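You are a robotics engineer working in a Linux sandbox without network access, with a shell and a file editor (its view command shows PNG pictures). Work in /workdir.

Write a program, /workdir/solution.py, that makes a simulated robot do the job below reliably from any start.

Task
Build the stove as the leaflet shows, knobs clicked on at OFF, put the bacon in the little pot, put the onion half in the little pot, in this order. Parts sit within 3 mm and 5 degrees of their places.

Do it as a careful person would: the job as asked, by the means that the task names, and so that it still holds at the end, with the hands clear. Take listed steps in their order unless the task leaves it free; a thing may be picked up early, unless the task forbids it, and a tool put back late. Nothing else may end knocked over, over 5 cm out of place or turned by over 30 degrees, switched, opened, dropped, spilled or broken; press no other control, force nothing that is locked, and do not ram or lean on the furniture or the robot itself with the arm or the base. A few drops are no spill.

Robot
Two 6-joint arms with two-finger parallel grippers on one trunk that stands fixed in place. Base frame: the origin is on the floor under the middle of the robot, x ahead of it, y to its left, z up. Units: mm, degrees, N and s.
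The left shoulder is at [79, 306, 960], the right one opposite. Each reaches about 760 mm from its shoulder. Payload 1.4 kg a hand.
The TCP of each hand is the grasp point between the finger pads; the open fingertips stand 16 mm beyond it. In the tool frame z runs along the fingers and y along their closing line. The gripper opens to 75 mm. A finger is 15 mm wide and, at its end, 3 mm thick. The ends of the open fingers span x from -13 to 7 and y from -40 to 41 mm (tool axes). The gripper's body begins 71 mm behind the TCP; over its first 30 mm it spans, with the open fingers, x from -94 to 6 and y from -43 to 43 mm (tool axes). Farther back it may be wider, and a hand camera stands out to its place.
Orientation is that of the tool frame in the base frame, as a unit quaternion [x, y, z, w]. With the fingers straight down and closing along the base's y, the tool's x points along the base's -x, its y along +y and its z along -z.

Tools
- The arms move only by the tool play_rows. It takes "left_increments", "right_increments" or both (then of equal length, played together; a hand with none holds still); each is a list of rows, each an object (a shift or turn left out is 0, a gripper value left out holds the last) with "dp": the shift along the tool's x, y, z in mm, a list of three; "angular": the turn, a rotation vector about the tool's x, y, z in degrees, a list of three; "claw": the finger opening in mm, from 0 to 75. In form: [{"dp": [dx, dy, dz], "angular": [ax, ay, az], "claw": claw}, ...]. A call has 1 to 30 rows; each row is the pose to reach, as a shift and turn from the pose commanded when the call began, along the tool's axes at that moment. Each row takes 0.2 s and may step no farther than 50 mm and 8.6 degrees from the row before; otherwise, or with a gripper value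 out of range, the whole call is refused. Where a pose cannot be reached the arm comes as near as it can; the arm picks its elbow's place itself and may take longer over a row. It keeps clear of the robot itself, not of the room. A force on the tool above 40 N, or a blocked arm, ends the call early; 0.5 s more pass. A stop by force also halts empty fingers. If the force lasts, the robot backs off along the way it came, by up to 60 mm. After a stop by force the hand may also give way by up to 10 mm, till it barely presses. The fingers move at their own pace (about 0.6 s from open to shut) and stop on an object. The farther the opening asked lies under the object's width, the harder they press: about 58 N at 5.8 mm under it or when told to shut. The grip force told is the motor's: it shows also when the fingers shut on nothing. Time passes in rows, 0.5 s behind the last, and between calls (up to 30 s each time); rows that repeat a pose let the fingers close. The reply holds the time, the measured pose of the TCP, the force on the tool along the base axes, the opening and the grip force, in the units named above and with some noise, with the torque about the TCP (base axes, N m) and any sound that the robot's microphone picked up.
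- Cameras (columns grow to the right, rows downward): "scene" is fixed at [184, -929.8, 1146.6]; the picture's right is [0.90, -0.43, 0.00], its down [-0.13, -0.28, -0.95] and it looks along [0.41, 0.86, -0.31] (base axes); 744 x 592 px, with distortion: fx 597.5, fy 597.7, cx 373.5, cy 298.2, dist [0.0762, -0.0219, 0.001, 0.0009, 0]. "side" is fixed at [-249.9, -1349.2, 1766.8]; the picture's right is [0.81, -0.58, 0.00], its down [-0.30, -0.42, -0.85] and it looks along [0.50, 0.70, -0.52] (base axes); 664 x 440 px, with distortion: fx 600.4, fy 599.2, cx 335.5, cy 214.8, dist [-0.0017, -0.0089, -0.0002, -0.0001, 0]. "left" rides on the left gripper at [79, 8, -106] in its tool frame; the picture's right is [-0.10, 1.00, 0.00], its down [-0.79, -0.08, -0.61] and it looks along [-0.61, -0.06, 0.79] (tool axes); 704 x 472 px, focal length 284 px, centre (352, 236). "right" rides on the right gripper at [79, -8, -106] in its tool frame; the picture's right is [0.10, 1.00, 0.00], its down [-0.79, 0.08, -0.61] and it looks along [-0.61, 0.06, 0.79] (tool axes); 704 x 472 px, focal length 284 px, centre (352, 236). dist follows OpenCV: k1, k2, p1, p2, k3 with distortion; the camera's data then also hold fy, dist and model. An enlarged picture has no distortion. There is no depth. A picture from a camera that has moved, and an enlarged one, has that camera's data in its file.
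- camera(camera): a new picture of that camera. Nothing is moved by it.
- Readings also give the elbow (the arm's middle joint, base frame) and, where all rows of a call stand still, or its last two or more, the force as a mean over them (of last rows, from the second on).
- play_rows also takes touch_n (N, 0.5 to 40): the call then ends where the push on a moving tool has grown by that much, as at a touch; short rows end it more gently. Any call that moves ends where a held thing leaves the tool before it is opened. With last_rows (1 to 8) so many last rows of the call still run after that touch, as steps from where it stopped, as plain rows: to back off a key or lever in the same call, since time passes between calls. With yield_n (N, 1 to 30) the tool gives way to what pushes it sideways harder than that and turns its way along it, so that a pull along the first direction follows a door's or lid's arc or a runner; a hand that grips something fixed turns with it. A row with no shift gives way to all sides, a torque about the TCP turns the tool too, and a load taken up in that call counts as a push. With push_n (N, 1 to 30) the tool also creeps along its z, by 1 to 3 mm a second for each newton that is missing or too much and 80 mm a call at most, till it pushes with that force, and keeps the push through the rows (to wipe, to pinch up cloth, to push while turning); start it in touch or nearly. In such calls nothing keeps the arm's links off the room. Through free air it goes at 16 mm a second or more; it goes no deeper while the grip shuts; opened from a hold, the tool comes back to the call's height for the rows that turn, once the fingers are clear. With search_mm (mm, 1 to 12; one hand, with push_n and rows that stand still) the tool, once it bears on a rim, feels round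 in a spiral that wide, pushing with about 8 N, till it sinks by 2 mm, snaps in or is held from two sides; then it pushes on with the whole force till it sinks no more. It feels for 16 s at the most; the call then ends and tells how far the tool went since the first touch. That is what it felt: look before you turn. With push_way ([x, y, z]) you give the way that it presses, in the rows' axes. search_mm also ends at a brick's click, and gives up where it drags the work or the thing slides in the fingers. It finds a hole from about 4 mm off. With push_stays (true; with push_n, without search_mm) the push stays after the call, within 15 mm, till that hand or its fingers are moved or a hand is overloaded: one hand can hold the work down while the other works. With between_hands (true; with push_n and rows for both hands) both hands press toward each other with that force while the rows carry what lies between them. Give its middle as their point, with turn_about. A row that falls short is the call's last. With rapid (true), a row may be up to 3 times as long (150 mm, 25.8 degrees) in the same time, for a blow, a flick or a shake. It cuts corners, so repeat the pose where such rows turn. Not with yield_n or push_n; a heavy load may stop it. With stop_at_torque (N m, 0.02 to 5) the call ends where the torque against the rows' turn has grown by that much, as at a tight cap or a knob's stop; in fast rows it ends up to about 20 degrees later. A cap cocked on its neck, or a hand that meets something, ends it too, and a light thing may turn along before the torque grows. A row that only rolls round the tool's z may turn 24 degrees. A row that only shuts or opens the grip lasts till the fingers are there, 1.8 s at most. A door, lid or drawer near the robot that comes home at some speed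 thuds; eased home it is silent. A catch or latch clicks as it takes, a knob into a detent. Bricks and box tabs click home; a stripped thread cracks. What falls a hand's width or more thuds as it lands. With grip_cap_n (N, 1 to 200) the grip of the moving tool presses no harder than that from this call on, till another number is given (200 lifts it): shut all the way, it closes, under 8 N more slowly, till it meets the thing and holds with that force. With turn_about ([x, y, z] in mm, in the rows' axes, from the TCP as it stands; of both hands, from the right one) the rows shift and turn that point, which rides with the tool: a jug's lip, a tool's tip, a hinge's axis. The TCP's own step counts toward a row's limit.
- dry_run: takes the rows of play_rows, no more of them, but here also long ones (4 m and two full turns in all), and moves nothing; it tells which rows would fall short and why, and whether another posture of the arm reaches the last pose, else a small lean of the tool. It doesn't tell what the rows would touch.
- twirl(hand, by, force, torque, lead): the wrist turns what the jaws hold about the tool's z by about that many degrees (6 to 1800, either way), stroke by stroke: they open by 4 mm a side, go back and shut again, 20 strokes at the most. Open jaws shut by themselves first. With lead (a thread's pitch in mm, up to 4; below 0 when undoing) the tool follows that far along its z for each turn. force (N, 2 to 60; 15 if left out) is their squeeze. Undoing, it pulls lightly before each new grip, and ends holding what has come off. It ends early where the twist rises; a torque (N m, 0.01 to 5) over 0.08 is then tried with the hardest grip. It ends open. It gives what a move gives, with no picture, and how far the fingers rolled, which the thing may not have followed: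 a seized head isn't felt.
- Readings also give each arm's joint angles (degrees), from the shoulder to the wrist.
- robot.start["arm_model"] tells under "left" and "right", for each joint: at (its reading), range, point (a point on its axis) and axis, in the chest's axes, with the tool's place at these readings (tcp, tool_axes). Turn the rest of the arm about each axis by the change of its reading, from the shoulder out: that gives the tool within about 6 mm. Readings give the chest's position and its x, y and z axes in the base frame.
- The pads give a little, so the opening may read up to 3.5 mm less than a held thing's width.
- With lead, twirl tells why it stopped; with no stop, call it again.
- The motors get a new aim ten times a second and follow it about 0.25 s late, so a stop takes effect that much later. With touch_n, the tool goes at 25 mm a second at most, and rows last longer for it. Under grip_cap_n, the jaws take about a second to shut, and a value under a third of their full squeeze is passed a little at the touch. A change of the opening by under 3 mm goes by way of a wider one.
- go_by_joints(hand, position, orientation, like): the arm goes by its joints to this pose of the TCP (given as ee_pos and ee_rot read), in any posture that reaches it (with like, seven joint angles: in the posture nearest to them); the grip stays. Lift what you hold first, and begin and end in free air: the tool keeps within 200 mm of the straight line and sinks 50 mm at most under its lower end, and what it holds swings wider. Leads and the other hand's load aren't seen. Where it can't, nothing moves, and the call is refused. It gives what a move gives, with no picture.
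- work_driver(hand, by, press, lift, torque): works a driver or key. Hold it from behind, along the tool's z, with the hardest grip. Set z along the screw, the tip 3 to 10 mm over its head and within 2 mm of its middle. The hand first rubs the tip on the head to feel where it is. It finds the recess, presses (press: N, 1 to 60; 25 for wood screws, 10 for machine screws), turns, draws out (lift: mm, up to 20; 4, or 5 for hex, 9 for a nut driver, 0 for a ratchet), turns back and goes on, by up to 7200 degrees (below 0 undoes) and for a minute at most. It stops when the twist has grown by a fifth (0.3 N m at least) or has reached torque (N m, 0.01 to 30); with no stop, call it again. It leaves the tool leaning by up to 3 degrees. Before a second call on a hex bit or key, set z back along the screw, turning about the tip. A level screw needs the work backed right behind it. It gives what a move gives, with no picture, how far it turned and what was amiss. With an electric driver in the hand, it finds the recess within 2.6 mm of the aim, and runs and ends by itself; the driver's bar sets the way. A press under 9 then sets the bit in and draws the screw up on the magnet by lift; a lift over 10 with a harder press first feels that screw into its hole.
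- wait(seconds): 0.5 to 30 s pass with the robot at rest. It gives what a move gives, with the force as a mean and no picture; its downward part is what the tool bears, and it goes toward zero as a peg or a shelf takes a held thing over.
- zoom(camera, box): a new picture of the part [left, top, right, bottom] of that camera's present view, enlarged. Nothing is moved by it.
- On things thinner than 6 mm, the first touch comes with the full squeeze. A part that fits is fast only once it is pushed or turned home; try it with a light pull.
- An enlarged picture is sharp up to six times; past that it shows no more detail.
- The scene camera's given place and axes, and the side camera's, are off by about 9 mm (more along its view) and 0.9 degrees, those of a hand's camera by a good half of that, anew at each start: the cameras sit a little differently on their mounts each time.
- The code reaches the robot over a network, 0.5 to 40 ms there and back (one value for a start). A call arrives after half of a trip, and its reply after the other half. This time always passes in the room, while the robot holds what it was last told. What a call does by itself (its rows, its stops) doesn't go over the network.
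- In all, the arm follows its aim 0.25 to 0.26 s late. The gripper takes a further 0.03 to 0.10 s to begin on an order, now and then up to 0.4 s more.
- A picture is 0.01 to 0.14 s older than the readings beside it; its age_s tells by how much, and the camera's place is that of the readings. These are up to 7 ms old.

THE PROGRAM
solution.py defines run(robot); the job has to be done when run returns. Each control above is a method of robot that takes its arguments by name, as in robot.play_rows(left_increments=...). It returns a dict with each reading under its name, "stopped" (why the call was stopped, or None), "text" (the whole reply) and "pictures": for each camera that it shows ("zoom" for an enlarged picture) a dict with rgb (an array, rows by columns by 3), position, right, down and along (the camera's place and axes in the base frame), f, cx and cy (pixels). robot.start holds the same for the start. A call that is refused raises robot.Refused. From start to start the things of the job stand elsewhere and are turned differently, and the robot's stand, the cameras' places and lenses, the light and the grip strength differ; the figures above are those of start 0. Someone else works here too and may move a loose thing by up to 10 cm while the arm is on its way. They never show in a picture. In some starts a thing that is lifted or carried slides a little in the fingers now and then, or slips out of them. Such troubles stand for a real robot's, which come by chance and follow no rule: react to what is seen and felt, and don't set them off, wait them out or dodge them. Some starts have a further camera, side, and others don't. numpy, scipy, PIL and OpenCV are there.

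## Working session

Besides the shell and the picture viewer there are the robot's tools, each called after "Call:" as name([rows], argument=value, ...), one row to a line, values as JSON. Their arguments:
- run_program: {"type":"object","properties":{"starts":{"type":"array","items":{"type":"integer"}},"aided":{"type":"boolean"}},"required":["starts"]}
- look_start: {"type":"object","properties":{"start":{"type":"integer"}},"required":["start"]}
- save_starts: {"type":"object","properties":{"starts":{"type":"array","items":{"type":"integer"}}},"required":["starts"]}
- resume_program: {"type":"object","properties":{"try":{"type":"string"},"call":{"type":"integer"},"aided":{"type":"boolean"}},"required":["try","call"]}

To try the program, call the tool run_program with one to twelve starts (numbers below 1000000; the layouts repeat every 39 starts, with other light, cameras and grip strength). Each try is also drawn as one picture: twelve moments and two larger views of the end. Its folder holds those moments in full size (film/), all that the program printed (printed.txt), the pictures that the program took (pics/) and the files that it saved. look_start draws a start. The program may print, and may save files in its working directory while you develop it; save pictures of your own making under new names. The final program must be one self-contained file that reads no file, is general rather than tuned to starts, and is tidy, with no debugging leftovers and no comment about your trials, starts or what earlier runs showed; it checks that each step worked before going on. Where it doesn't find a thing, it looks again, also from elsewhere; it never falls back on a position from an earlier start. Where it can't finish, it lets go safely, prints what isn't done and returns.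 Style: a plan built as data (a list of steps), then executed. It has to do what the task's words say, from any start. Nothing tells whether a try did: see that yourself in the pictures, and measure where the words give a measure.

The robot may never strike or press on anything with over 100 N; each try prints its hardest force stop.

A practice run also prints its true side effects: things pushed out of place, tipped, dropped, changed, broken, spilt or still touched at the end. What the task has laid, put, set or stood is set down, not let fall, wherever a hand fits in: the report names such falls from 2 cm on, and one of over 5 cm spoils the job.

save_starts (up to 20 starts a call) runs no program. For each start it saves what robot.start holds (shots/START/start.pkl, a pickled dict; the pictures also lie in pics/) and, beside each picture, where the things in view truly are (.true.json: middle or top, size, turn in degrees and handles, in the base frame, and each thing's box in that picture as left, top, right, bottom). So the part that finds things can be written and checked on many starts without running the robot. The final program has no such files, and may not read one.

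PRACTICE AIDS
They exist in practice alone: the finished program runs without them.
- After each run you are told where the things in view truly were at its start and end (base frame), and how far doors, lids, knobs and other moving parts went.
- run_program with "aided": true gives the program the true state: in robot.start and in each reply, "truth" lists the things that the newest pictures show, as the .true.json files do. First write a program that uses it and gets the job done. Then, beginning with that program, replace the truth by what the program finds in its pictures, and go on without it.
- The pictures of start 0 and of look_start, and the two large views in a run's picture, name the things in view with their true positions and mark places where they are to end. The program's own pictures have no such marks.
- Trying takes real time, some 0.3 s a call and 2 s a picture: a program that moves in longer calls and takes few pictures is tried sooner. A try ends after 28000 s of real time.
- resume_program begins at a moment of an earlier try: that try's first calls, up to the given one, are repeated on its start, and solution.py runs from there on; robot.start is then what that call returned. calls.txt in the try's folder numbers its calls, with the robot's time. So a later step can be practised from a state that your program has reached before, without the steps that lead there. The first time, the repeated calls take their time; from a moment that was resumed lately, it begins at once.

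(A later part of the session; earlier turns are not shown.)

```bash
cd /workdir && cat src/20_shapes_core.py src/25_things.py
```

```text
# ---------------------------------------------------------------- shapes

class Shape:
    """A rigid thing in its own frame: the edges that a camera sees, and the solids that hide them.

    An edge sample is a row of: point, tangent, the normals of its two faces, the radius by which it
    is rounded, its weight as an outline and its weight as a crease.
    """

    def __init__(self, spacing):
        self.spacing = spacing
        self.edges = np.zeros((0, 15))
        self.cones = []
        self.solids = []

    def add_edges(self, *columns):
        count = len(columns[0])
        parts = [np.broadcast_to(c, (count, 3)) for c in columns[:4]]
        parts += [np.full((count, 1), float(c)) for c in columns[4:]]
        self.edges = np.vstack([self.edges, np.hstack(parts)])

    def line(self, a, b, normal, other, radius=0.0, crease=1.0, spacing=None):
        a, b = np.asarray(a, float), np.asarray(b, float)
        count = max(1, round(length(b - a) / (spacing or self.spacing)))
        points = a + (np.arange(count)[:, None] + 0.5) / count * (b - a)
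        self.add_edges(points, unit(b - a), normal, other, radius, 1.0, crease)

    def lathe(self, profile, at=(0, 0, 0), spacing=None):
        """A solid of revolution. Its profile is a closed loop of (radius, height, crease weight) that runs
        outward along the underside, up the outside and inward over the top."""
        at, spacing = np.asarray(at, float), spacing or self.spacing
        loop = np.array(profile, float)
        along = np.roll(loop[:, :2], -1, 0) - loop[:, :2]
        normals = unit(along[:, ::-1] * [1, -1])
        for i, (radius, height, crease) in enumerate(loop):
            if radius > 0 and crease >= 0:
                count = 4 * max(3, round(radius * math.pi / 2 / spacing))
                angle = (np.arange(count) + 0.5) * 2 * math.pi / count
                out = np.c_[np.cos(angle), np.sin(angle), np.zeros(count)]
                faces = [n[0] * out + n[1] * UP for n in (normals[i - 1], normals[i])]
                self.add_edges(at + radius * out + height * UP, np.cross(UP, out), *faces, 0.0, 1.0, crease)
            if normals[i, 0] > 0.3 and length(along[i]) > 0.6 * spacing:
                self.cones.append((at, loop[i, :2], along[i], normals[i], round(length(along[i]) / spacing)))
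        low, size = loop[:, 1].min(), np.array([loop[:, 0].max(), np.ptp(loop[:, 1])])
        mask = np.zeros((int(size[1] * 4) + 5, int(size[0] * 4) + 3), np.uint8)
        cv2.fillPoly(mask, [np.round((loop[:, :2] - [0, low - 0.5]) * 4).astype(np.int32)], 1)
        inside = cv2.distanceTransform(mask, cv2.DIST_L2, 3) > 2.2

        def hides(points, eye):
            rays = unit(eye - points)
            middle, reach = at + (low + size[1] / 2) * UP, math.hypot(size[0], size[1] / 2)
            nearest = ((middle - points) * rays).sum(1)
            half = reach ** 2 - ((middle - points) ** 2).sum(1) + nearest ** 2
            hit = np.flatnonzero((half > 0) & (nearest + reach > 0))
            half = np.sqrt(half[hit])
            first, last = np.maximum(nearest[hit] - half, 0.8), np.maximum(nearest[hit] + half, 0.8)
            steps = first[:, None] + (last - first)[:, None] * np.linspace(0, 1, 48) ** 1.3
            probe = points[hit, None] + rays[hit, None] * steps[..., None] - at
            col = np.minimum(np.hypot(probe[..., 0], probe[..., 1]) * 4 + 0.5, mask.shape[1] - 1)
            row = np.clip((probe[..., 2] - low + 0.5) * 4 + 0.5, 0, mask.shape[0] - 1)
            hidden = np.zeros(len(points), bool)
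            hidden[hit] = inside[row.astype(int), col.astype(int)].any(1)
            return hidden

        self.solids.append(hides)
        return self

    def prism(self, outline, low, high, frame=np.eye(4), radius=0.0, crease=1.0, foot=True):
        """A convex outline (counter-clockwise, in the frame's x and y) drawn out from low to high."""
        outline = np.array(outline, float)
        sides = unit((np.roll(outline, -1, 0) - outline)[:, ::-1] * [1, -1])
        before = np.roll(sides, 1, 0)
        core = outline - radius * (sides + before) / (1 + (sides * before).sum(1, keepdims=True))
        rotation = frame[:3, :3]
        normals, axis = np.c_[sides, np.zeros(len(sides))] @ rotation.T, rotation[:, 2]
        bottom, top = (carry(frame, np.c_[core, np.full(len(core), z)]) for z in (low + radius, high - radius))
        for i in range(len(core)):
            self.line(bottom[i], top[i], normals[i - 1], normals[i], radius, crease)
            self.line(top[i - 1], top[i], normals[i - 1], axis, radius, crease)
            if foot:
                self.line(bottom[i - 1], bottom[i], normals[i - 1], -axis, radius, crease)
        planes = np.vstack([normals, axis, -axis])
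        offsets = (planes * np.vstack([top, top[0], bottom[0]])).sum(1) + 0.6 * radius - 0.3
        self.solids.append(convex_solid(planes, offsets))
        return self

    def box(self, x, y, z, **more):
        return self.prism([(x[0], y[0]), (x[1], y[0]), (x[1], y[1]), (x[0], y[1])], *z, **more)

    def hides(self, points, eye):
        hidden = np.zeros(len(points), bool)
        for solid in self.solids:
            hidden |= solid(points, eye)
        return hidden

    def contour(self, eye):
        """Points, tangents and weights of the edges in sight from the eye, and for outlines the way out."""
        e = self.edges
        sight = unit(eye - e[:, :3])
        first, second = (e[:, 6:9] * sight).sum(1) > 0, (e[:, 9:12] * sight).sum(1) > 0
        between = unit(e[:, 6:9] + e[:, 9:12])
        across = unit(np.cross(e[:, 3:6], sight))
        across *= np.sign((across * between).sum(1, keepdims=True))
        outline = (first != second)[:, None]
        weights = np.where(first != second, e[:, 13], e[:, 14] * (first & second))
        rows = [np.c_[e[:, :3] + e[:, 12:13] * np.where(outline, across, between), e[:, 3:6], across * outline, weights]]
        for at, start, along, normal, count in self.cones:
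            x, y, z = eye - at
            cosine = (start[0] - normal[1] * (z - start[1]) / normal[0]) / max(math.hypot(x, y), 1e-6)
            if abs(cosine) < 1:
                steps = start + (np.arange(count)[:, None] + 0.5) / count * along
                for side in (-1, 1):
                    angle = math.atan2(y, x) + side * math.acos(cosine)
                    basis = np.array([[math.cos(angle), math.sin(angle), 0], UP])
                    rest = np.r_[unit(along) @ basis, normal @ basis, 1.0]
                    rows.append(np.c_[at + steps @ basis, np.tile(rest, (count, 1))])
        rows = np.vstack(rows)
        rows = rows[rows[:, 9] > 0]
        return rows[~self.hides(rows[:, :3], eye)]


def convex_solid(planes, offsets):
    """The test whether the solid planes @ p <= offsets lies between points and an eye."""
    def hides(points, eye):
        room = offsets - points @ planes.T
        rate = (eye - points) @ planes.T
        meet = room / np.where(np.abs(rate) < 1e-9, 1e-9, rate)
        enters = np.where(rate < 0, meet, 0.0).max(1).clip(0)
        leaves = np.where(rate >= 0, meet, 1.0).min(1).clip(None, 1)
        return enters < leaves
    return hides


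# ---------------------------------------------------------------- the things of the job

# What the hand has to keep clear of: a rounded rectangle (or only its wall), solid from its top downward.
Block = namedtuple("Block", "frame top half radius wall", defaults=((0.0, 0.0), 0.0, 0.0))

# A way to hold a part: at which azimuths, how wide it is there, how high the fingertips stand on it, and
# where the pads lie along and across the tool's azimuth.
Way = namedtuple("Way", "azimuths width tips outward aside", defaults=(0.0, 0.0))

# All tool poses round a part and their costs, by azimuth and variant, with each variant's width.
Holds = namedtuple("Holds", "poses costs widths")

# A kind of part. Its frame lies in the middle of its underside, and it looks the same after a turn by
# period (0 if round). Its weight and the squeeze that it bears are in N.
Kind = namedtuple("Kind", "name shape blocks radius height period weight squeeze holds colours")

HOME = np.eye(4)
AZIMUTHS, ALL_ROUND = range(0, 360, 5), range(0, 360, 10)
TILTS = (-20, -10, 0, 8, 16, 22, 28, 33, 37, 41, 44, 47, 50, 53)
STOVE_HEIGHT, STOVE_HALF = 52.0, (165.0, 105.0)
BURNERS, STEMS = ((-82.0, 28.0), (82.0, 28.0)), ((-45.0, -76.0), (45.0, -76.0))
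BOARD_HALF, BOARD_HEIGHT, BOARD_WALL = (160.0, 130.0), 9.0, (10.0, 39.0)
POT_FLOOR, POT_FLOOR_RADIUS = 4.0, 55.8
FIRM, GENTLE = 200, 14


def holds(*ways):
    poses, costs, widths = [], [], []
    for way, tilt in itertools.product(ways, TILTS):
        for rank, tip in enumerate(way.tips):
            axes = pointing(0, tilt)
            height = tip + 5.5 * math.cos(math.radians(tilt)) + 6.0 * abs(math.sin(math.radians(tilt)))
            tool = pose(axes, [way.outward, way.aside, height] - 10.5 * axes[:, 2])
            poses.append([pose(rot_z(azimuth)) @ tool for azimuth in AZIMUTHS])
            costs.append(np.where(np.isin(AZIMUTHS, way.azimuths), 2.0 * rank + ((tilt - 10) / 22) ** 2, np.inf))
            widths.append(way.width)
    return Holds(np.swapaxes(poses, 0, 1), np.transpose(costs), np.array(widths))


def circle(radius, height, count=12):
    angles = (np.arange(count) + 0.5) * 2 * math.pi / count
    return np.c_[radius * np.cos(angles), radius * np.sin(angles), np.full(count, height)]


def rectangle(x, y, height):
    """Points along the sides of a rectangle of these half lengths."""
    marks = np.linspace(-0.85, 0.85, 5)
    return np.array([(a * x, b * y, height) for k in marks for end in (-1, 1) for a, b in ((k, end), (end, k))])


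def stove_shape():
    shape = Shape(5).box((-165, 165), (-104.8, 104.8), (-45, 0), radius=4, crease=0, foot=False)
    for x, y in BURNERS:
        shape.lathe([(0, 0, -1), (54.9, 0, 0.5), (54.9, 3.6, 0.3), (53.1, 4.9, 0), (0, 4.9, -1)], (x, y, 0), 3)
        shape.lathe([(0, 4.9, -1), (9.9, 4.9, 0), (9.9, 17, 0.5), (7.2, 19.2, 1), (0, 19.2, -1)], (x, y, 0), 1.5)
    for x, y in STEMS:
        shape.lathe([(0, 0, -1), (7.9, 0, 1), (7.9, 3, 1), (2.9, 3, -1), (2.9, 14.9, 0), (2, 16, 0), (0, 16, -1)],
                    (x, y, 0), 1.5)
    return shape


def board_shape():
    (x, y), (thickness, height) = BOARD_HALF, BOARD_WALL
    return Shape(6).box((-x, x), (-y, y), (0, BOARD_HEIGHT)).box((x - thickness, x), (-y, y), (0, height), foot=False)


def knob_kind():
    shape = Shape(1.5).lathe([(0, 0, -1), (15.9, 0, 1), (15.9, 13.3, 0.5), (14.6, 15.7, 0.5), (0, 15.7, -1)])
    shape.box((-4.1, 4.1), (-15.2, 15.2), (13.7, 26.6), radius=1.2, crease=0.2, foot=False)
    pointer = [(-1.5, 2, 26.6), (1.5, 2, 26.6), (1.5, 14.3, 26.6), (-1.5, 14.3, 26.6)]
    for i in range(4):
        shape.line(pointer[i - 1], pointer[i], UP, UP, crease=2, spacing=1)
    return Kind("knob", shape, [Block(HOME, 27, radius=16)], 16, 27, 360, 0.2, FIRM, holds(Way(ALL_ROUND, 32, (4, 7))),
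                [(circle(10, 13), "black brown"), (circle(27, 12), "not black")])


def base_kind():
    shape = Shape(2).lathe([(10.5, 0, -1), (29, 0, 0.5), (29, 11.15, 1), (16.35, 11.15, 0.7), (16.35, 16.1, 1),
                            (15, 18.2, 1), (10.5, 18.2, 1)])
    return Kind("alloy base", shape, [Block(HOME, 11, radius=28.5), Block(HOME, 18, radius=16.2)], 28.5, 18, 0, 0.6, FIRM,
                holds(Way(ALL_ROUND, 57, (3, 5))), [(circle(22, 11), "grey white"), (circle(39, 9), "not grey white")])


def ring_kind():
    shape = Shape(2).lathe([(17.3, 0, 0.5), (26.1, 0, 0.5), (26.1, 10.5, 0.5), (25.65, 11.25, 0.5), (18.15, 11.25, 1),
                            (17.3, 10.1, 1)])
    return Kind("brass ring", shape, [Block(HOME, 12, radius=25.5)], 25.5, 12, 0, 0.8, FIRM,
                holds(Way(ALL_ROUND, 51, (3, 5))), [(circle(21, 9), "brass"), (circle(36, 8), "not brass")])


def cover_kind():
    shape = Shape(2).lathe([(0, 0, -1), (15, 0, -1), (15, 5.1, -1), (27.8, 5.1, 1), (27.8, 12.5, 0.5), (0, 14, -1)])
    return Kind("black cover", shape, [Block(HOME, 14, radius=28)], 28, 14, 0, 1.0, FIRM,
                holds(Way(ALL_ROUND, 56, (3, 5))), [(circle(21, 12), "black grey"), (circle(39, 10), "not black grey")])


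def support_kind():
    shape, blocks = Shape(3).lathe([(56.3, 0, 0), (63.5, 0, 0), (63.5, 6.1, 0.2), (56.3, 6.1, 0.2)]), []
    diagonals = (45, 135, 225, 315)
    for angle in diagonals:
        upright = pose(rot_z(angle) @ rot_x(90))
        shape.prism([(56.8, 6.1), (62.8, 6.1), (62.8, 49.1), (56.8, 49.1)], -3.3, 3.3, upright, 0.5, 0)
        shape.prism([(31.2, 42.3), (57.8, 33.4), (57.8, 49.1), (31.2, 49.1)], -3.3, 3.3, upright, 0.5, 0)
        blocks.append(Block(pose(rot_z(angle)) @ shift(46.4), 50, (15.6, 3.2)))
    blocks.append(Block(HOME, 7, radius=59.1, wall=3.4))
    return Kind("pan support", shape, blocks, 62.5, 50, 90, 2.0, FIRM,
                holds(Way(diagonals, 6.4, (31,), outward=-53), Way(diagonals, 6.4, (31,), outward=50)),
                [(circle(59, 4, 24), "black brown"), (circle(74, 4), "not black"), (circle(42, 4), "not black")])


def pot_kind():
    shape = Shape(2).lathe([(0, 0, -1), (55.7, 0, 0), (59.7, 8.9, 0), (61, 51, -1), (62, 51.5, 0), (62, 53.5, 0),
                            (61, 54, 0), (58.4, 53, 1.5), (56.7, 4, -1), (0, 4, -1)], spacing=4)
    blocks = [Block(HOME, 55, radius=59, wall=2.2), Block(HOME, POT_FLOOR, radius=59)]
    for angle in (0, 180):
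        shape.box((56, 78), (-17.5, 17.5), (40.6, 49), frame=pose(rot_z(angle)), radius=2, crease=0)
        blocks.append(Block(pose(rot_z(angle)) @ shift(69), 49.3, (9, 17.4)))
    off_handles = [azimuth for azimuth in AZIMUTHS if abs(wrap(azimuth, 180)) <= 50]
    return Kind("little pot", shape, blocks, 61, 55, 180, 3.0, FIRM,
                holds(*[Way(off_handles, 3.5, (38,), aside=aside) for aside in (-59.3, 59.3)]),
                [(circle(46, 54), "cream board grey"), (circle(59, 25, 24), "red")])


def bacon_kind(lying):
    """The piece of bacon, lying as this rotation turns it."""
    x, y, height = np.abs(lying @ [38, 30, 27])
    shape = Shape(1.5)
    for layer in ((-13.2, 0.0), (0.0, 7.3), (7.3, 13.2)):
        shape.box((-18.6, 18.6), (-14.7, 14.7), layer, frame=pose(lying, UP * height / 2), radius=1.0, crease=0.4)
    tips = (height / 2 - 5, height - 11)
    return Kind("bacon", shape, [Block(HOME, height, (x / 2, y / 2))], math.hypot(x, y) / 2, height,
                180 if lying[2, 2] > 0.5 else 360, 0.3, GENTLE, holds(Way((0, 180), y, tips), Way((90, 270), x, tips)),
                [(circle(10, 22), "brown red black grey"), (circle(36, 14), "not brown red black grey")])


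def onion_kind():
    dome = [(22 * math.cos(a), 4.5 + 23.7 * math.sin(a), 0) for a in np.radians(range(0, 90, 12))]
    shape = Shape(2).lathe([(0, 0, -1), (21, 0, 1), *dome, (3.5, 28.2, 1), (0, 28.2, -1)])
    return Kind("onion half", shape, [Block(HOME, 28, radius=22)], 22, 28, 0, 0.3, GENTLE,
                holds(Way(ALL_ROUND, 44, (2.5, 4.5))),
                [(circle(13, 15), "white cream grey"), (circle(33, 12), "not white cream grey")])


STOVE, BOARD = stove_shape(), board_shape()
STOVE_BLOCKS = [Block(HOME, 0, STOVE_HALF)] + [
    Block(shift(*at), top, radius=radius) for places, tiers in ((BURNERS, ((55, 5), (10, 19))), (STEMS, ((8, 3), (4, 16))))
    for at in places for radius, top in tiers]
STOVE_COLOURS = [(rectangle(150, 92, 0), "white grey"), (rectangle(200, 140, 0), "not white")] + [
    (circle(38, 5, 6) + [*at, 0], "not board table") for at in BURNERS]
BOARD_BLOCKS = [Block(HOME, BOARD_HEIGHT, BOARD_HALF),
                Block(shift(BOARD_HALF[0] - BOARD_WALL[0] / 2), BOARD_WALL[1], (BOARD_WALL[0] / 2, BOARD_HALF[1]))]
BOARD_COLOURS = [(np.array([(x, y, BOARD_HEIGHT) for x in xs for y in ys]), colours) for xs, ys, colours in (
    (range(-140, 140, 30), range(-120, 121, 30), "board"), ((-150,), range(-120, 121, 15), "board"),
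    ((-173,), range(-120, 121, 15), "table"), (range(-150, 140, 20), (-142, 142), "not board"))]
KNOB, BASE, RING, COVER, SUPPORT, POT, ONION = (
    make() for make in (knob_kind, base_kind, ring_kind, cover_kind, support_kind, pot_kind, onion_kind))
BACON, BACON_ON_SIDE, BACON_ON_END = (bacon_kind(lying) for lying in (np.eye(3), rot_x(90), rot_y(90)))

# The parts on the table, each with its ways of lying and its number, the easiest to tell first.
PARTS = (((POT,), 1), ((RING,), 2), ((SUPPORT,), 2), ((BASE,), 2), ((COVER,), 2), ((KNOB,), 2), ((ONION,), 1),
         ((BACON, BACON_ON_SIDE, BACON_ON_END), 1))
```

```bash
cd /workdir && cat src/40_kinematics.py src/45_gripper.py src/50_arm.py
```

```text
# ---------------------------------------------------------------- the arm's geometry

SIDES = {"left": 1, "right": -1}
SHOULDER = np.array([60.0, 300.0, 960.0])
SHOULDER_LINK, UPPER_ARM, FOREARM, WRIST_LINK, FOREARM_BEND = 20.0, 264.0, 252.24, 74.0, 103.76
WRIST_TO_TCP = np.array([44.0, 0.0, 166.3])
STRETCHED = FOREARM_BEND - 90
LOWEST = np.array([-145.0, -85.0, STRETCHED + 10, -85.0, 6.0, -115.0])
HIGHEST = np.array([170.0, 115.0, 165.0, 85.0, 174.0, 115.0])


def shoulder(side):
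    return SHOULDER * [1, side, 1]


def chain(side, joints):
    """The tool's pose, and a point on each joint's axis with that axis."""
    swing = rot_z(-side * joints[0])
    points = [shoulder(side), shoulder(side) + swing[:, 0] * SHOULDER_LINK]
    points.append(points[1] + swing @ rot_y(joints[1])[:, 2] * UPPER_ARM)
    points.append(points[2] + swing @ rot_y(joints[1] + joints[2] - FOREARM_BEND)[:, 0] * FOREARM)
    pitched = swing @ rot_y(joints[1] + joints[2] + joints[3])
    points += [points[3] + pitched[:, 2] * WRIST_LINK] * 2
    rotation = pitched @ rot_x(-side * (joints[4] - 90)) @ rot_z(-side * joints[5])
    axes = [-side * UP, *[swing[:, 1]] * 3, -side * pitched[:, 0], -side * rotation[:, 2]]
    return pose(rotation, points[4] + rotation @ WRIST_TO_TCP), np.array(points), np.array(axes)


def forward(side, joints):
    return chain(side, joints)[0]


def jacobian(side, joints, point):
    """How a point that rides with the tool shifts and turns for each degree of each joint."""
    _, points, axes = chain(side, joints)
    return np.c_[np.radians(np.cross(axes, point - points)), axes].T


def backward(side, tools):
    """Joint angles for one tool pose or an array of them. Out of reach, the elbow comes out below STRETCHED."""
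    rotation = tools[..., :3, :3]
    wrist = tools[..., :3, 3] - rotation @ WRIST_TO_TCP - shoulder(side)
    swing = np.arctan2(wrist[..., 1], wrist[..., 0])
    cos, sin = np.cos(swing)[..., None], np.sin(swing)[..., None]
    out = cos * rotation[..., 0, :] + sin * rotation[..., 1, :]
    across = cos * rotation[..., 1, :] - sin * rotation[..., 0, :]
    pitch = np.arctan2(out[..., 2], rotation[..., 2, 2]) % (2 * math.pi)
    sway, roll = -np.arcsin(np.clip(across[..., 2], -1, 1)), np.arctan2(across[..., 0], across[..., 1])
    far = np.hypot(wrist[..., 0], wrist[..., 1]) - SHOULDER_LINK - WRIST_LINK * np.sin(pitch)
    high = wrist[..., 2] - WRIST_LINK * np.cos(pitch)
    bend = (far ** 2 + high ** 2 - UPPER_ARM ** 2 - FOREARM ** 2) / (2 * UPPER_ARM * FOREARM)
    elbow = np.arccos(np.clip(bend, -1, 1))
    lift = np.arctan2(far, high) - np.arctan2(FOREARM * np.sin(elbow), UPPER_ARM + FOREARM * np.cos(elbow))
    joints = np.degrees(np.stack([-side * swing, lift, elbow, pitch - lift - elbow, -side * sway, -side * roll], -1))
    joints[..., 2] -= 100 * np.maximum(bend - 1, 0)
    return joints + [0, 0, STRETCHED, -STRETCHED, 90, 0]


def spare_travel(joints):
    """Degrees left to the nearest joint limit; below zero where a pose cannot be reached."""
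    return np.minimum(joints - LOWEST, HIGHEST - joints).min(-1)


def weight_torques(side, joints, load=0.0):
    """Torques (N m) on the joints from the arm's own weight and from a load (N) at the TCP."""
    tool, points, axes = chain(side, joints)
    places = [points[1:3].mean(0), points[2:4].mean(0), points[3], points[4], carry(tool, [-44, 0, -120]), tool[:3, 3]]
    torques = np.zeros(6)
    for place, weight, last in zip(places, (11.8, 9.8, 3.9, 3.9, 8.8, load), (2, 3, 4, 5, 6, 6)):
        torques[:last] += (axes[:last] * np.cross(UP, place - points[:last])).sum(1) * weight / 1000
    return torques


# ---------------------------------------------------------------- the gripper

# A finger's corners in the tool frame, with y counted from its pad.
FINGER_FRONT = np.array([(6, 0, 14.1), (6, 2.6, 14.1), (5.6, 7.6, -11.9), (6.6, 23.5, -52.9)])
FINGER_BACK = np.array([(-6.8, 0, 14.1), (-43.5, 1.7, -28.2), (-95, 0, -53)])
OPEN = 75.0


def on_finger(points, width, side):
    return (np.asarray(points, float) + [0, width / 2, 0]) * [1, side, 1]


def finger_edges(width):
    """The edges of both fingers that the hand's camera sees."""
    shape, facing = Shape(1.5), (1, 0, -1)
    for side in (-1, 1):
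        corners = on_finger(np.vstack([FINGER_BACK[1::-1], FINGER_FRONT]), width, side)
        for i in range(5):
            shape.line(corners[i], corners[i + 1], facing, facing, spacing=0.7 if i == 2 else None)
    return shape


def gripper_mask(view, tool, width):
    """The pixels that the hand itself covers."""
    hulls = [[(x, y, z) for x, z in ((8, -61), (8, -100), (-95, -72), (-95, -100)) for y in (-62, 62)]]
    for side in (-1, 1):
        waist = [FINGER_FRONT[2], (6, 0, -12), (-30, 0, -12)]
        hulls.append(on_finger([*FINGER_FRONT[:2], FINGER_BACK[0], *waist], width, side))
        hulls.append(on_finger([*waist, FINGER_FRONT[3], (6, 0, -62), (6, 23, -72), *FINGER_BACK[1:], (-95, 0, -62)],
                               width, side))
    mask = np.ones(view.rgb.shape[:2], np.uint8)
    for hull in hulls:
        pixels = np.clip(view.project(carry(tool, hull)), -20000, 20000).astype(np.int32)
        cv2.fillConvexPoly(mask, cv2.convexHull(pixels), 0)
    return (cv2.distanceTransform(mask, cv2.DIST_L2, 3) < view.f / 90 + 1).astype(np.uint8)


def camera_mount(picture, nominal, width):
    """The camera's true pose in the tool frame, from where the open fingers show in its picture."""
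    view, fingers = View(picture, nominal), [(finger_edges(width), HOME)]
    depths = [pose(None, nominal[:3, 2] * depth) for depth in range(-12, 13, 3)]
    fits = [refine([view], fingers, HOME, spread(5, 0.4), reach=1.5, start=frame)
            for _, frame in slide(view, fingers, depths, 14, grain=0.5, keep=4)]
    best = max(fits, key=lambda fit: fit.score)
    return best.score, inverse(best.frame) @ nominal


def hand_points(width):
    """Rows of point (tool frame) and padding that stand for the hand with its camera."""
    rows = []
    for side, z in itertools.product((-1, 1), (16, 12, 8, *range(3, -54, -7))):
        thickness = np.interp(-z, -FINGER_FRONT[1:, 2], FINGER_FRONT[1:, 1])
        back = np.interp(-z, (-16, 28, 41, 53), (-6.8, -43.5, -62, -95))
        section = [(x, thickness, z) for x in np.linspace(6, back, 1 + math.ceil((6 - back) / 14))]
        rows += [(*point, 0.0) for point in on_finger([*section, (6, 0, z), (back, 0, z)], width, side)]
    rows += [(x, y, -66, 6) for x in (2, -44, -90) for y in range(-56, 57, 16)]
    rows += [(x, 0, -113, 12) for x in (20, 40, 60)]
    rows += [(87 + x, y, -111 + z, 6) for x, z in ((-16, -2), (16, 2), (2, -16), (-2, 16)) for y in (-19, 0, 19)]
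    return np.array(rows + [(-44, 0, z, 40) for z in (-110, -166, -240)] + [(-95, 0, -180, 45)])


# ---------------------------------------------------------------- where the arms truly are

class Calibration:
    """A Kalman filter for the stove's place and for all that the motors' readings leave out.

    Each arm has 24 numbers: joint offsets, its footing, its tool's fitting, and offsets that hold for the
    present posture alone. Every sight of the stove corrects them, and the stove's top defines the level.
    """

    LASTING = [1, 1, 1, 3.5, 2.8, 2.8] + [6, 5, 2, 0.3, 1.0, 0.3] + [0.5, 0.5, 0.5, 0.2, 0.2, 0.15]
    PASSING = np.array([0.07, 0.06, 0.06, 0.1, 0.1, 0.09])
    STOVE_DOUBT = np.array([100.0, 100.0, 10.0, 20.0])

    def __init__(self):
        self.state = np.zeros(52)
        self.covariance = np.diag(np.r_[self.STOVE_DOUBT, np.tile(np.r_[self.LASTING, self.PASSING], 2)] ** 2)

    @staticmethod
    def share(side):
        return slice(4, 28) if side > 0 else slice(28, 52)

    def errors(self, side):
        return self.state[self.share(side)].reshape(4, 6)

    @property
    def stove(self):
        return pose(rot_z(self.state[3]), self.state[:3])

    def put_stove(self, frame):
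        """Forget where the stove stood and start from this pose."""
        self.state[:4] = *frame[:3, 3], yaw_of(frame)
        self.covariance[:4] = self.covariance[:, :4] = 0
        self.covariance[:4, :4] = np.diag(self.STOVE_DOUBT ** 2)

    def moved(self, side, travel):
        kept = 0.95 * math.exp(-travel / 25)
        passing = slice(self.share(side).stop - 6, self.share(side).stop)
        self.state[passing] *= kept
        self.covariance[passing] *= kept
        self.covariance[:, passing] *= kept
        self.covariance[passing, passing] += (1 - kept ** 2) * np.diag(self.PASSING ** 2)

    def sensitivity(self, view):
        """How the stove's pose as the view places it, less its estimate, changes with each number."""
        arm, point = view.arm, self.state[:3]
        joints = view.angles + arm.offsets
        tool, by_joints = arm.pose_of(joints), jacobian(arm.side, joints, point)

        def rigid(origin, axes):
            return np.block([[axes, np.radians(np.cross(axes.T, point - origin).T)], [np.zeros((3, 3)), axes]])

        result = np.zeros((6, 52))
        result[[0, 1, 2, 5], [0, 1, 2, 3]] = -1
        result[:, self.share(arm.side)] = np.hstack(
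            [by_joints, rigid(shoulder(arm.side), np.eye(3)), rigid(tool[:3, 3], tool[:3, :3]), by_joints])
        return result

    def doubt(self, view):
        """Covariance of where the stove will show in the view."""
        rates = self.sensitivity(view)
        return rates @ self.covariance @ rates.T

    def absorb(self, view, fit):
        seen, before = inverse(view.frame) @ fit.frame, self.state.copy()
        for _ in range(3):
            miss, rates = difference(view.arm.place(view).frame @ seen, self.stove), self.sensitivity(view)
            gain = self.covariance @ rates.T @ np.linalg.inv(rates @ self.covariance @ rates.T + 4 * fit.covariance)
            self.state = before - gain @ (miss - rates @ (self.state - before))
        self.covariance -= gain @ rates @ self.covariance
        self.covariance = (self.covariance + self.covariance.T) / 2
        view.arm.place(view)


# ---------------------------------------------------------------- moving an arm

class Trouble(Exception):
    """A step did not go as planned; the arm has to draw back and look again."""


class Arm:
    """One arm, steered joint by joint so that each joint's friction, play and sag can be made up for."""

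    FRICTION, FRICTION_PER_TORQUE = np.array([0.3, 0.24, 0.33, 0.62, 0.67, 0.72]), np.array([0, 0.11, 0.09, 0.3, 0, 0])
    BIAS = np.array([0.0, -0.14, -0.14, -0.04, 0.0, 0.0])
    PLAY = np.array([0.17, 0.05, 0.01, 0.02, 0.08, 0.06])
    SAG = np.array([0.0, 0.06, 0.0, 0.72, 0.68, 0.0])
    GIVE = np.array([0.72, 0.72, 0.72, 1.4, 5.7, 5.7])
    LEAST_STEP = np.array([0.12, 0.35, 0.5, 0.4, 0.3, 0.4])

    def __init__(self, robot, hand, calibration):
        self.robot, self.hand, self.side, self.calibration = robot, hand, SIDES[hand], calibration
        self.load, self.slack, self.order = 0.0, np.zeros(6), None
        self.motors = backward(self.side, self.reading(robot.start))
        self.width = robot.start[hand + "_width"]
        picture = robot.start["pictures"][hand]
        self.nominal_mount = inverse(self.reading(robot.start)) @ camera_frame(picture)
        self.mount_score, self.mount = camera_mount(picture, self.nominal_mount, self.width)

    def reading(self, reply):
        return pose(Rotation.from_quat(reply[self.hand + "_ee_rot"]).as_matrix(), reply[self.hand + "_ee_pos"])

    def turned_to(self, motors):
        self.slack = np.clip(self.slack - (motors - self.motors), -self.PLAY, self.PLAY)
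        self.motors = motors

    @property
    def offsets(self):
        errors = self.calibration.errors(self.side)
        return errors[0] + errors[3]

    @property
    def angles(self):
        return self.motors + self.slack + self.SAG * weight_torques(self.side, self.motors, self.load)

    @property
    def joints(self):
        return self.angles + self.offsets

    @property
    def tool(self):
        return self.pose_of(self.joints)

    def ends(self):
        errors, foot = self.calibration.errors(self.side), pose(None, shoulder(self.side))
        return nudged(foot, errors[1]) @ inverse(foot), nudged(HOME, errors[2])

    def pose_of(self, joints):
        footing, fitting = self.ends()
        return footing @ forward(self.side, joints) @ fitting

    def joints_for(self, tools):
        footing, fitting = self.ends()
        return backward(self.side, inverse(footing) @ tools @ inverse(fitting))

    def spare(self, joints):
        return spare_travel(joints - self.offsets)

    def nearly(self, tool):
        """Joints for a pose, with the tool leant outward by as much as it takes to reach there."""
        axis = np.cross(unit((tool[:3, 3] - shoulder(self.side)) * [1, 1, 0]), UP)
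        tools = np.tile(tool, (300, 1, 1))
        tools[:, :3, :3] = Rotation.from_rotvec(np.outer(np.arange(300) / 10, axis), True).as_matrix() @ tool[:3, :3]
        joints = self.joints_for(tools) - self.offsets
        lacking = np.maximum(LOWEST[2] + 2 - joints[:, 2], 0) + np.maximum(joints[:, 3] - HIGHEST[3], 0)
        return np.clip(joints[np.argmin(lacking)], LOWEST, HIGHEST) + self.offsets

    def stance(self, azimuth, distance, height, tilt, twist):
        """Joints for a pose given from the shoulder, with angles counted away from the other arm."""
        place = shoulder(self.side) * [1, 1, 0] + rot_z(self.side * azimuth) @ [distance, 0, height]
        return self.nearly(pose(pointing(self.side * (azimuth + twist), tilt), place))

    def straight(self, tool, first, last, way=UP):
        """Joint waypoints on a line from a pose, from one distance along it to another."""
        distances = np.linspace(first, last, 2 + int(abs(last - first) / 15))
        return [self.nearly(shift(*way * distance) @ tool) for distance in distances]

    def aimed(self, point, target):
        """Joints that bring a point of the tool to a target by the shoulder and the wrist alone."""
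        joints, used = self.joints, [1, 3, 4]
        for _ in range(3):
            now = carry(self.pose_of(joints), point)
            joints[used] += np.linalg.solve(jacobian(self.side, joints, now)[:3, used], target - now)
        return joints

    def blend(self, motors, tool):
        """Take in a reading of the joints and one of the tool's pose."""
        rates = jacobian(self.side, motors, tool[:3, 3])
        miss = difference(tool, forward(self.side, motors))
        self.turned_to(motors + np.linalg.solve(rates.T @ rates + np.eye(6), rates.T @ miss))

    def note(self, reply):
        before = self.motors
        self.blend(np.delete(reply[self.hand + "_joint angles"], 2), self.reading(reply))
        self.calibration.moved(self.side, np.abs(self.motors - before).sum())
        self.width, self.reply = reply[self.hand + "_width"], reply

    def anchor(self, motors=None):
        """Give the arm an order in absolute terms, from which all later rows count."""
        motors = np.clip(self.motors if motors is None else motors, LOWEST, HIGHEST)
        tool = forward(self.side, motors)
        reply = self.robot.go_by_joints(
            hand=self.hand, position=tool[:3, 3].tolist(), like=np.insert(motors, 2, 0.0).tolist(),
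            orientation=Rotation.from_matrix(tool[:3, :3]).as_quat().tolist())
        self.note(reply)
        self.order = self.motors if reply["stopped"] else motors

    def play(self, orders, claw=None, **options):
        """Play joint orders, one for each row, or more where a step is too long for a row."""
        steps = []
        for start, end in zip([self.order, *orders], orders):
            step = difference(forward(self.side, end), forward(self.side, start))
            count = max(1, math.ceil(max(length(step[:3]) / 48, length(step[3:]) / 8.3)))
            steps += [start + (end - start) * (k + 1) / count for k in range(count)]
        for chunk in np.array_split(steps, math.ceil(len(steps) / 24)):
            origin = inverse(forward(self.side, self.order))
            moves = [origin @ forward(self.side, order) for order in chunk]
            rows = [{"dp": move[:3, 3].tolist(), "angular": turn_of(move[:3, :3]).tolist()} for move in moves]
            if claw is not None:
                rows[0]["claw"] = float(claw)
            reply = self.robot.play_rows(**{self.hand + "_increments": rows}, **options)
            self.note(reply)
            self.order = self.motors if reply["stopped"] else chunk[-1]
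            debug_play(self, reply)  #DBG
            if reply["stopped"]:
                raise Trouble(f"the {self.hand} arm was stopped: {reply['stopped']}")

    def follow(self, path, rest=1, push=0.0, **options):
        """Follow joint angles row by row, each joint ordered ahead by what its friction will take."""
        now, ways, orders = self.joints, np.zeros(6), []
        for joints in path:
            moving = (np.sign(joints - now) * ways > 0) | (np.abs(joints - now) > 0.4 * self.LEAST_STEP)
            ways, now = np.where(moving, np.sign(joints - now), ways), np.where(moving, joints, now)
            torques = weight_torques(self.side, now, self.load)
            motors = now - self.offsets - self.SAG * torques + np.where(ways, ways * self.PLAY, -self.slack)
            friction = self.FRICTION + self.FRICTION_PER_TORQUE * np.abs(torques)
            burden = weight_torques(self.side, now, self.load - push) - weight_torques(self.side, now)
            orders.append(motors + ways * friction + self.BIAS - self.GIVE * burden)
        self.play(orders + orders[-1:] * rest, **options)
        self.slack = np.where(ways, -ways * self.PLAY, self.slack)
        self.calibration.moved(self.side, np.abs(np.diff(path, axis=0)).sum())
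        debug_follow(self, motors, ways, path)  #DBG

    def timed(self, waypoints, pace):
        """Rows along joint waypoints at pace mm a row, starting and ending gently."""
        dense = np.vstack([np.linspace(a, b, 4, endpoint=False) for a, b in zip(waypoints, waypoints[1:])]
                          + [waypoints[-1]])
        tools = [forward(self.side, joints) for joints in dense]
        steps = [difference(a, b) for a, b in zip(tools[1:], tools)]
        rows = np.cumsum([0] + [max(length(step[:3]), 5.8 * length(step[3:]), 1e-6) / pace for step in steps])
        speeds = np.arange(math.ceil(rows[-1] + 1.5)) + 0.5
        speeds = np.minimum(np.minimum(speeds, speeds[::-1]) / 1.8, 1)
        marks = np.cumsum(speeds) / speeds.sum() * rows[-1]
        return list(np.stack([np.interp(marks, rows, column) for column in dense.T], 1))

    def glide(self, *legs, **options):
        """Move along legs, each given as (joint waypoints, pace)."""
        path = [self.joints]
        for waypoints, pace in legs:
            path += self.timed([path[-1], *waypoints], pace)
        self.follow(path[1:], **options)

    def place(self, view):
        view.frame = self.pose_of(view.angles + self.offsets) @ self.mount
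        return view

    def look(self, at=None, size=None):
        """A picture from the hand: all of its view, or size mm round a point."""
        if at is None:
            reply = self.robot.camera(camera=self.hand)
        else:
            lens = self.robot.start["pictures"][self.hand]
            whole = np.array(lens["rgb"].shape[1::-1])
            local = carry(inverse(self.tool @ self.mount), at)
            half = whole / 2 * np.clip(lens["f"] * size / max(local[2], 1.0) / whole[1], 1 / 6, 1)
            middle = np.clip(local[:2] / max(local[2], 1.0) * lens["f"] + whole / 2, half, whole - half)
            box = np.r_[middle - half, middle + half].round().astype(int).tolist()
            reply = self.robot.zoom(camera=self.hand, box=box)
        picture = reply["pictures"][self.hand if at is None else "zoom"]
        self.blend(self.motors, camera_frame(picture) @ inverse(self.nominal_mount))
        view = View(picture)
        view.arm, view.angles = self, self.angles
        view.blind = gripper_mask(self.place(view), self.tool, self.width)
        debug_look(self, view, picture)  #DBG
        return view
```

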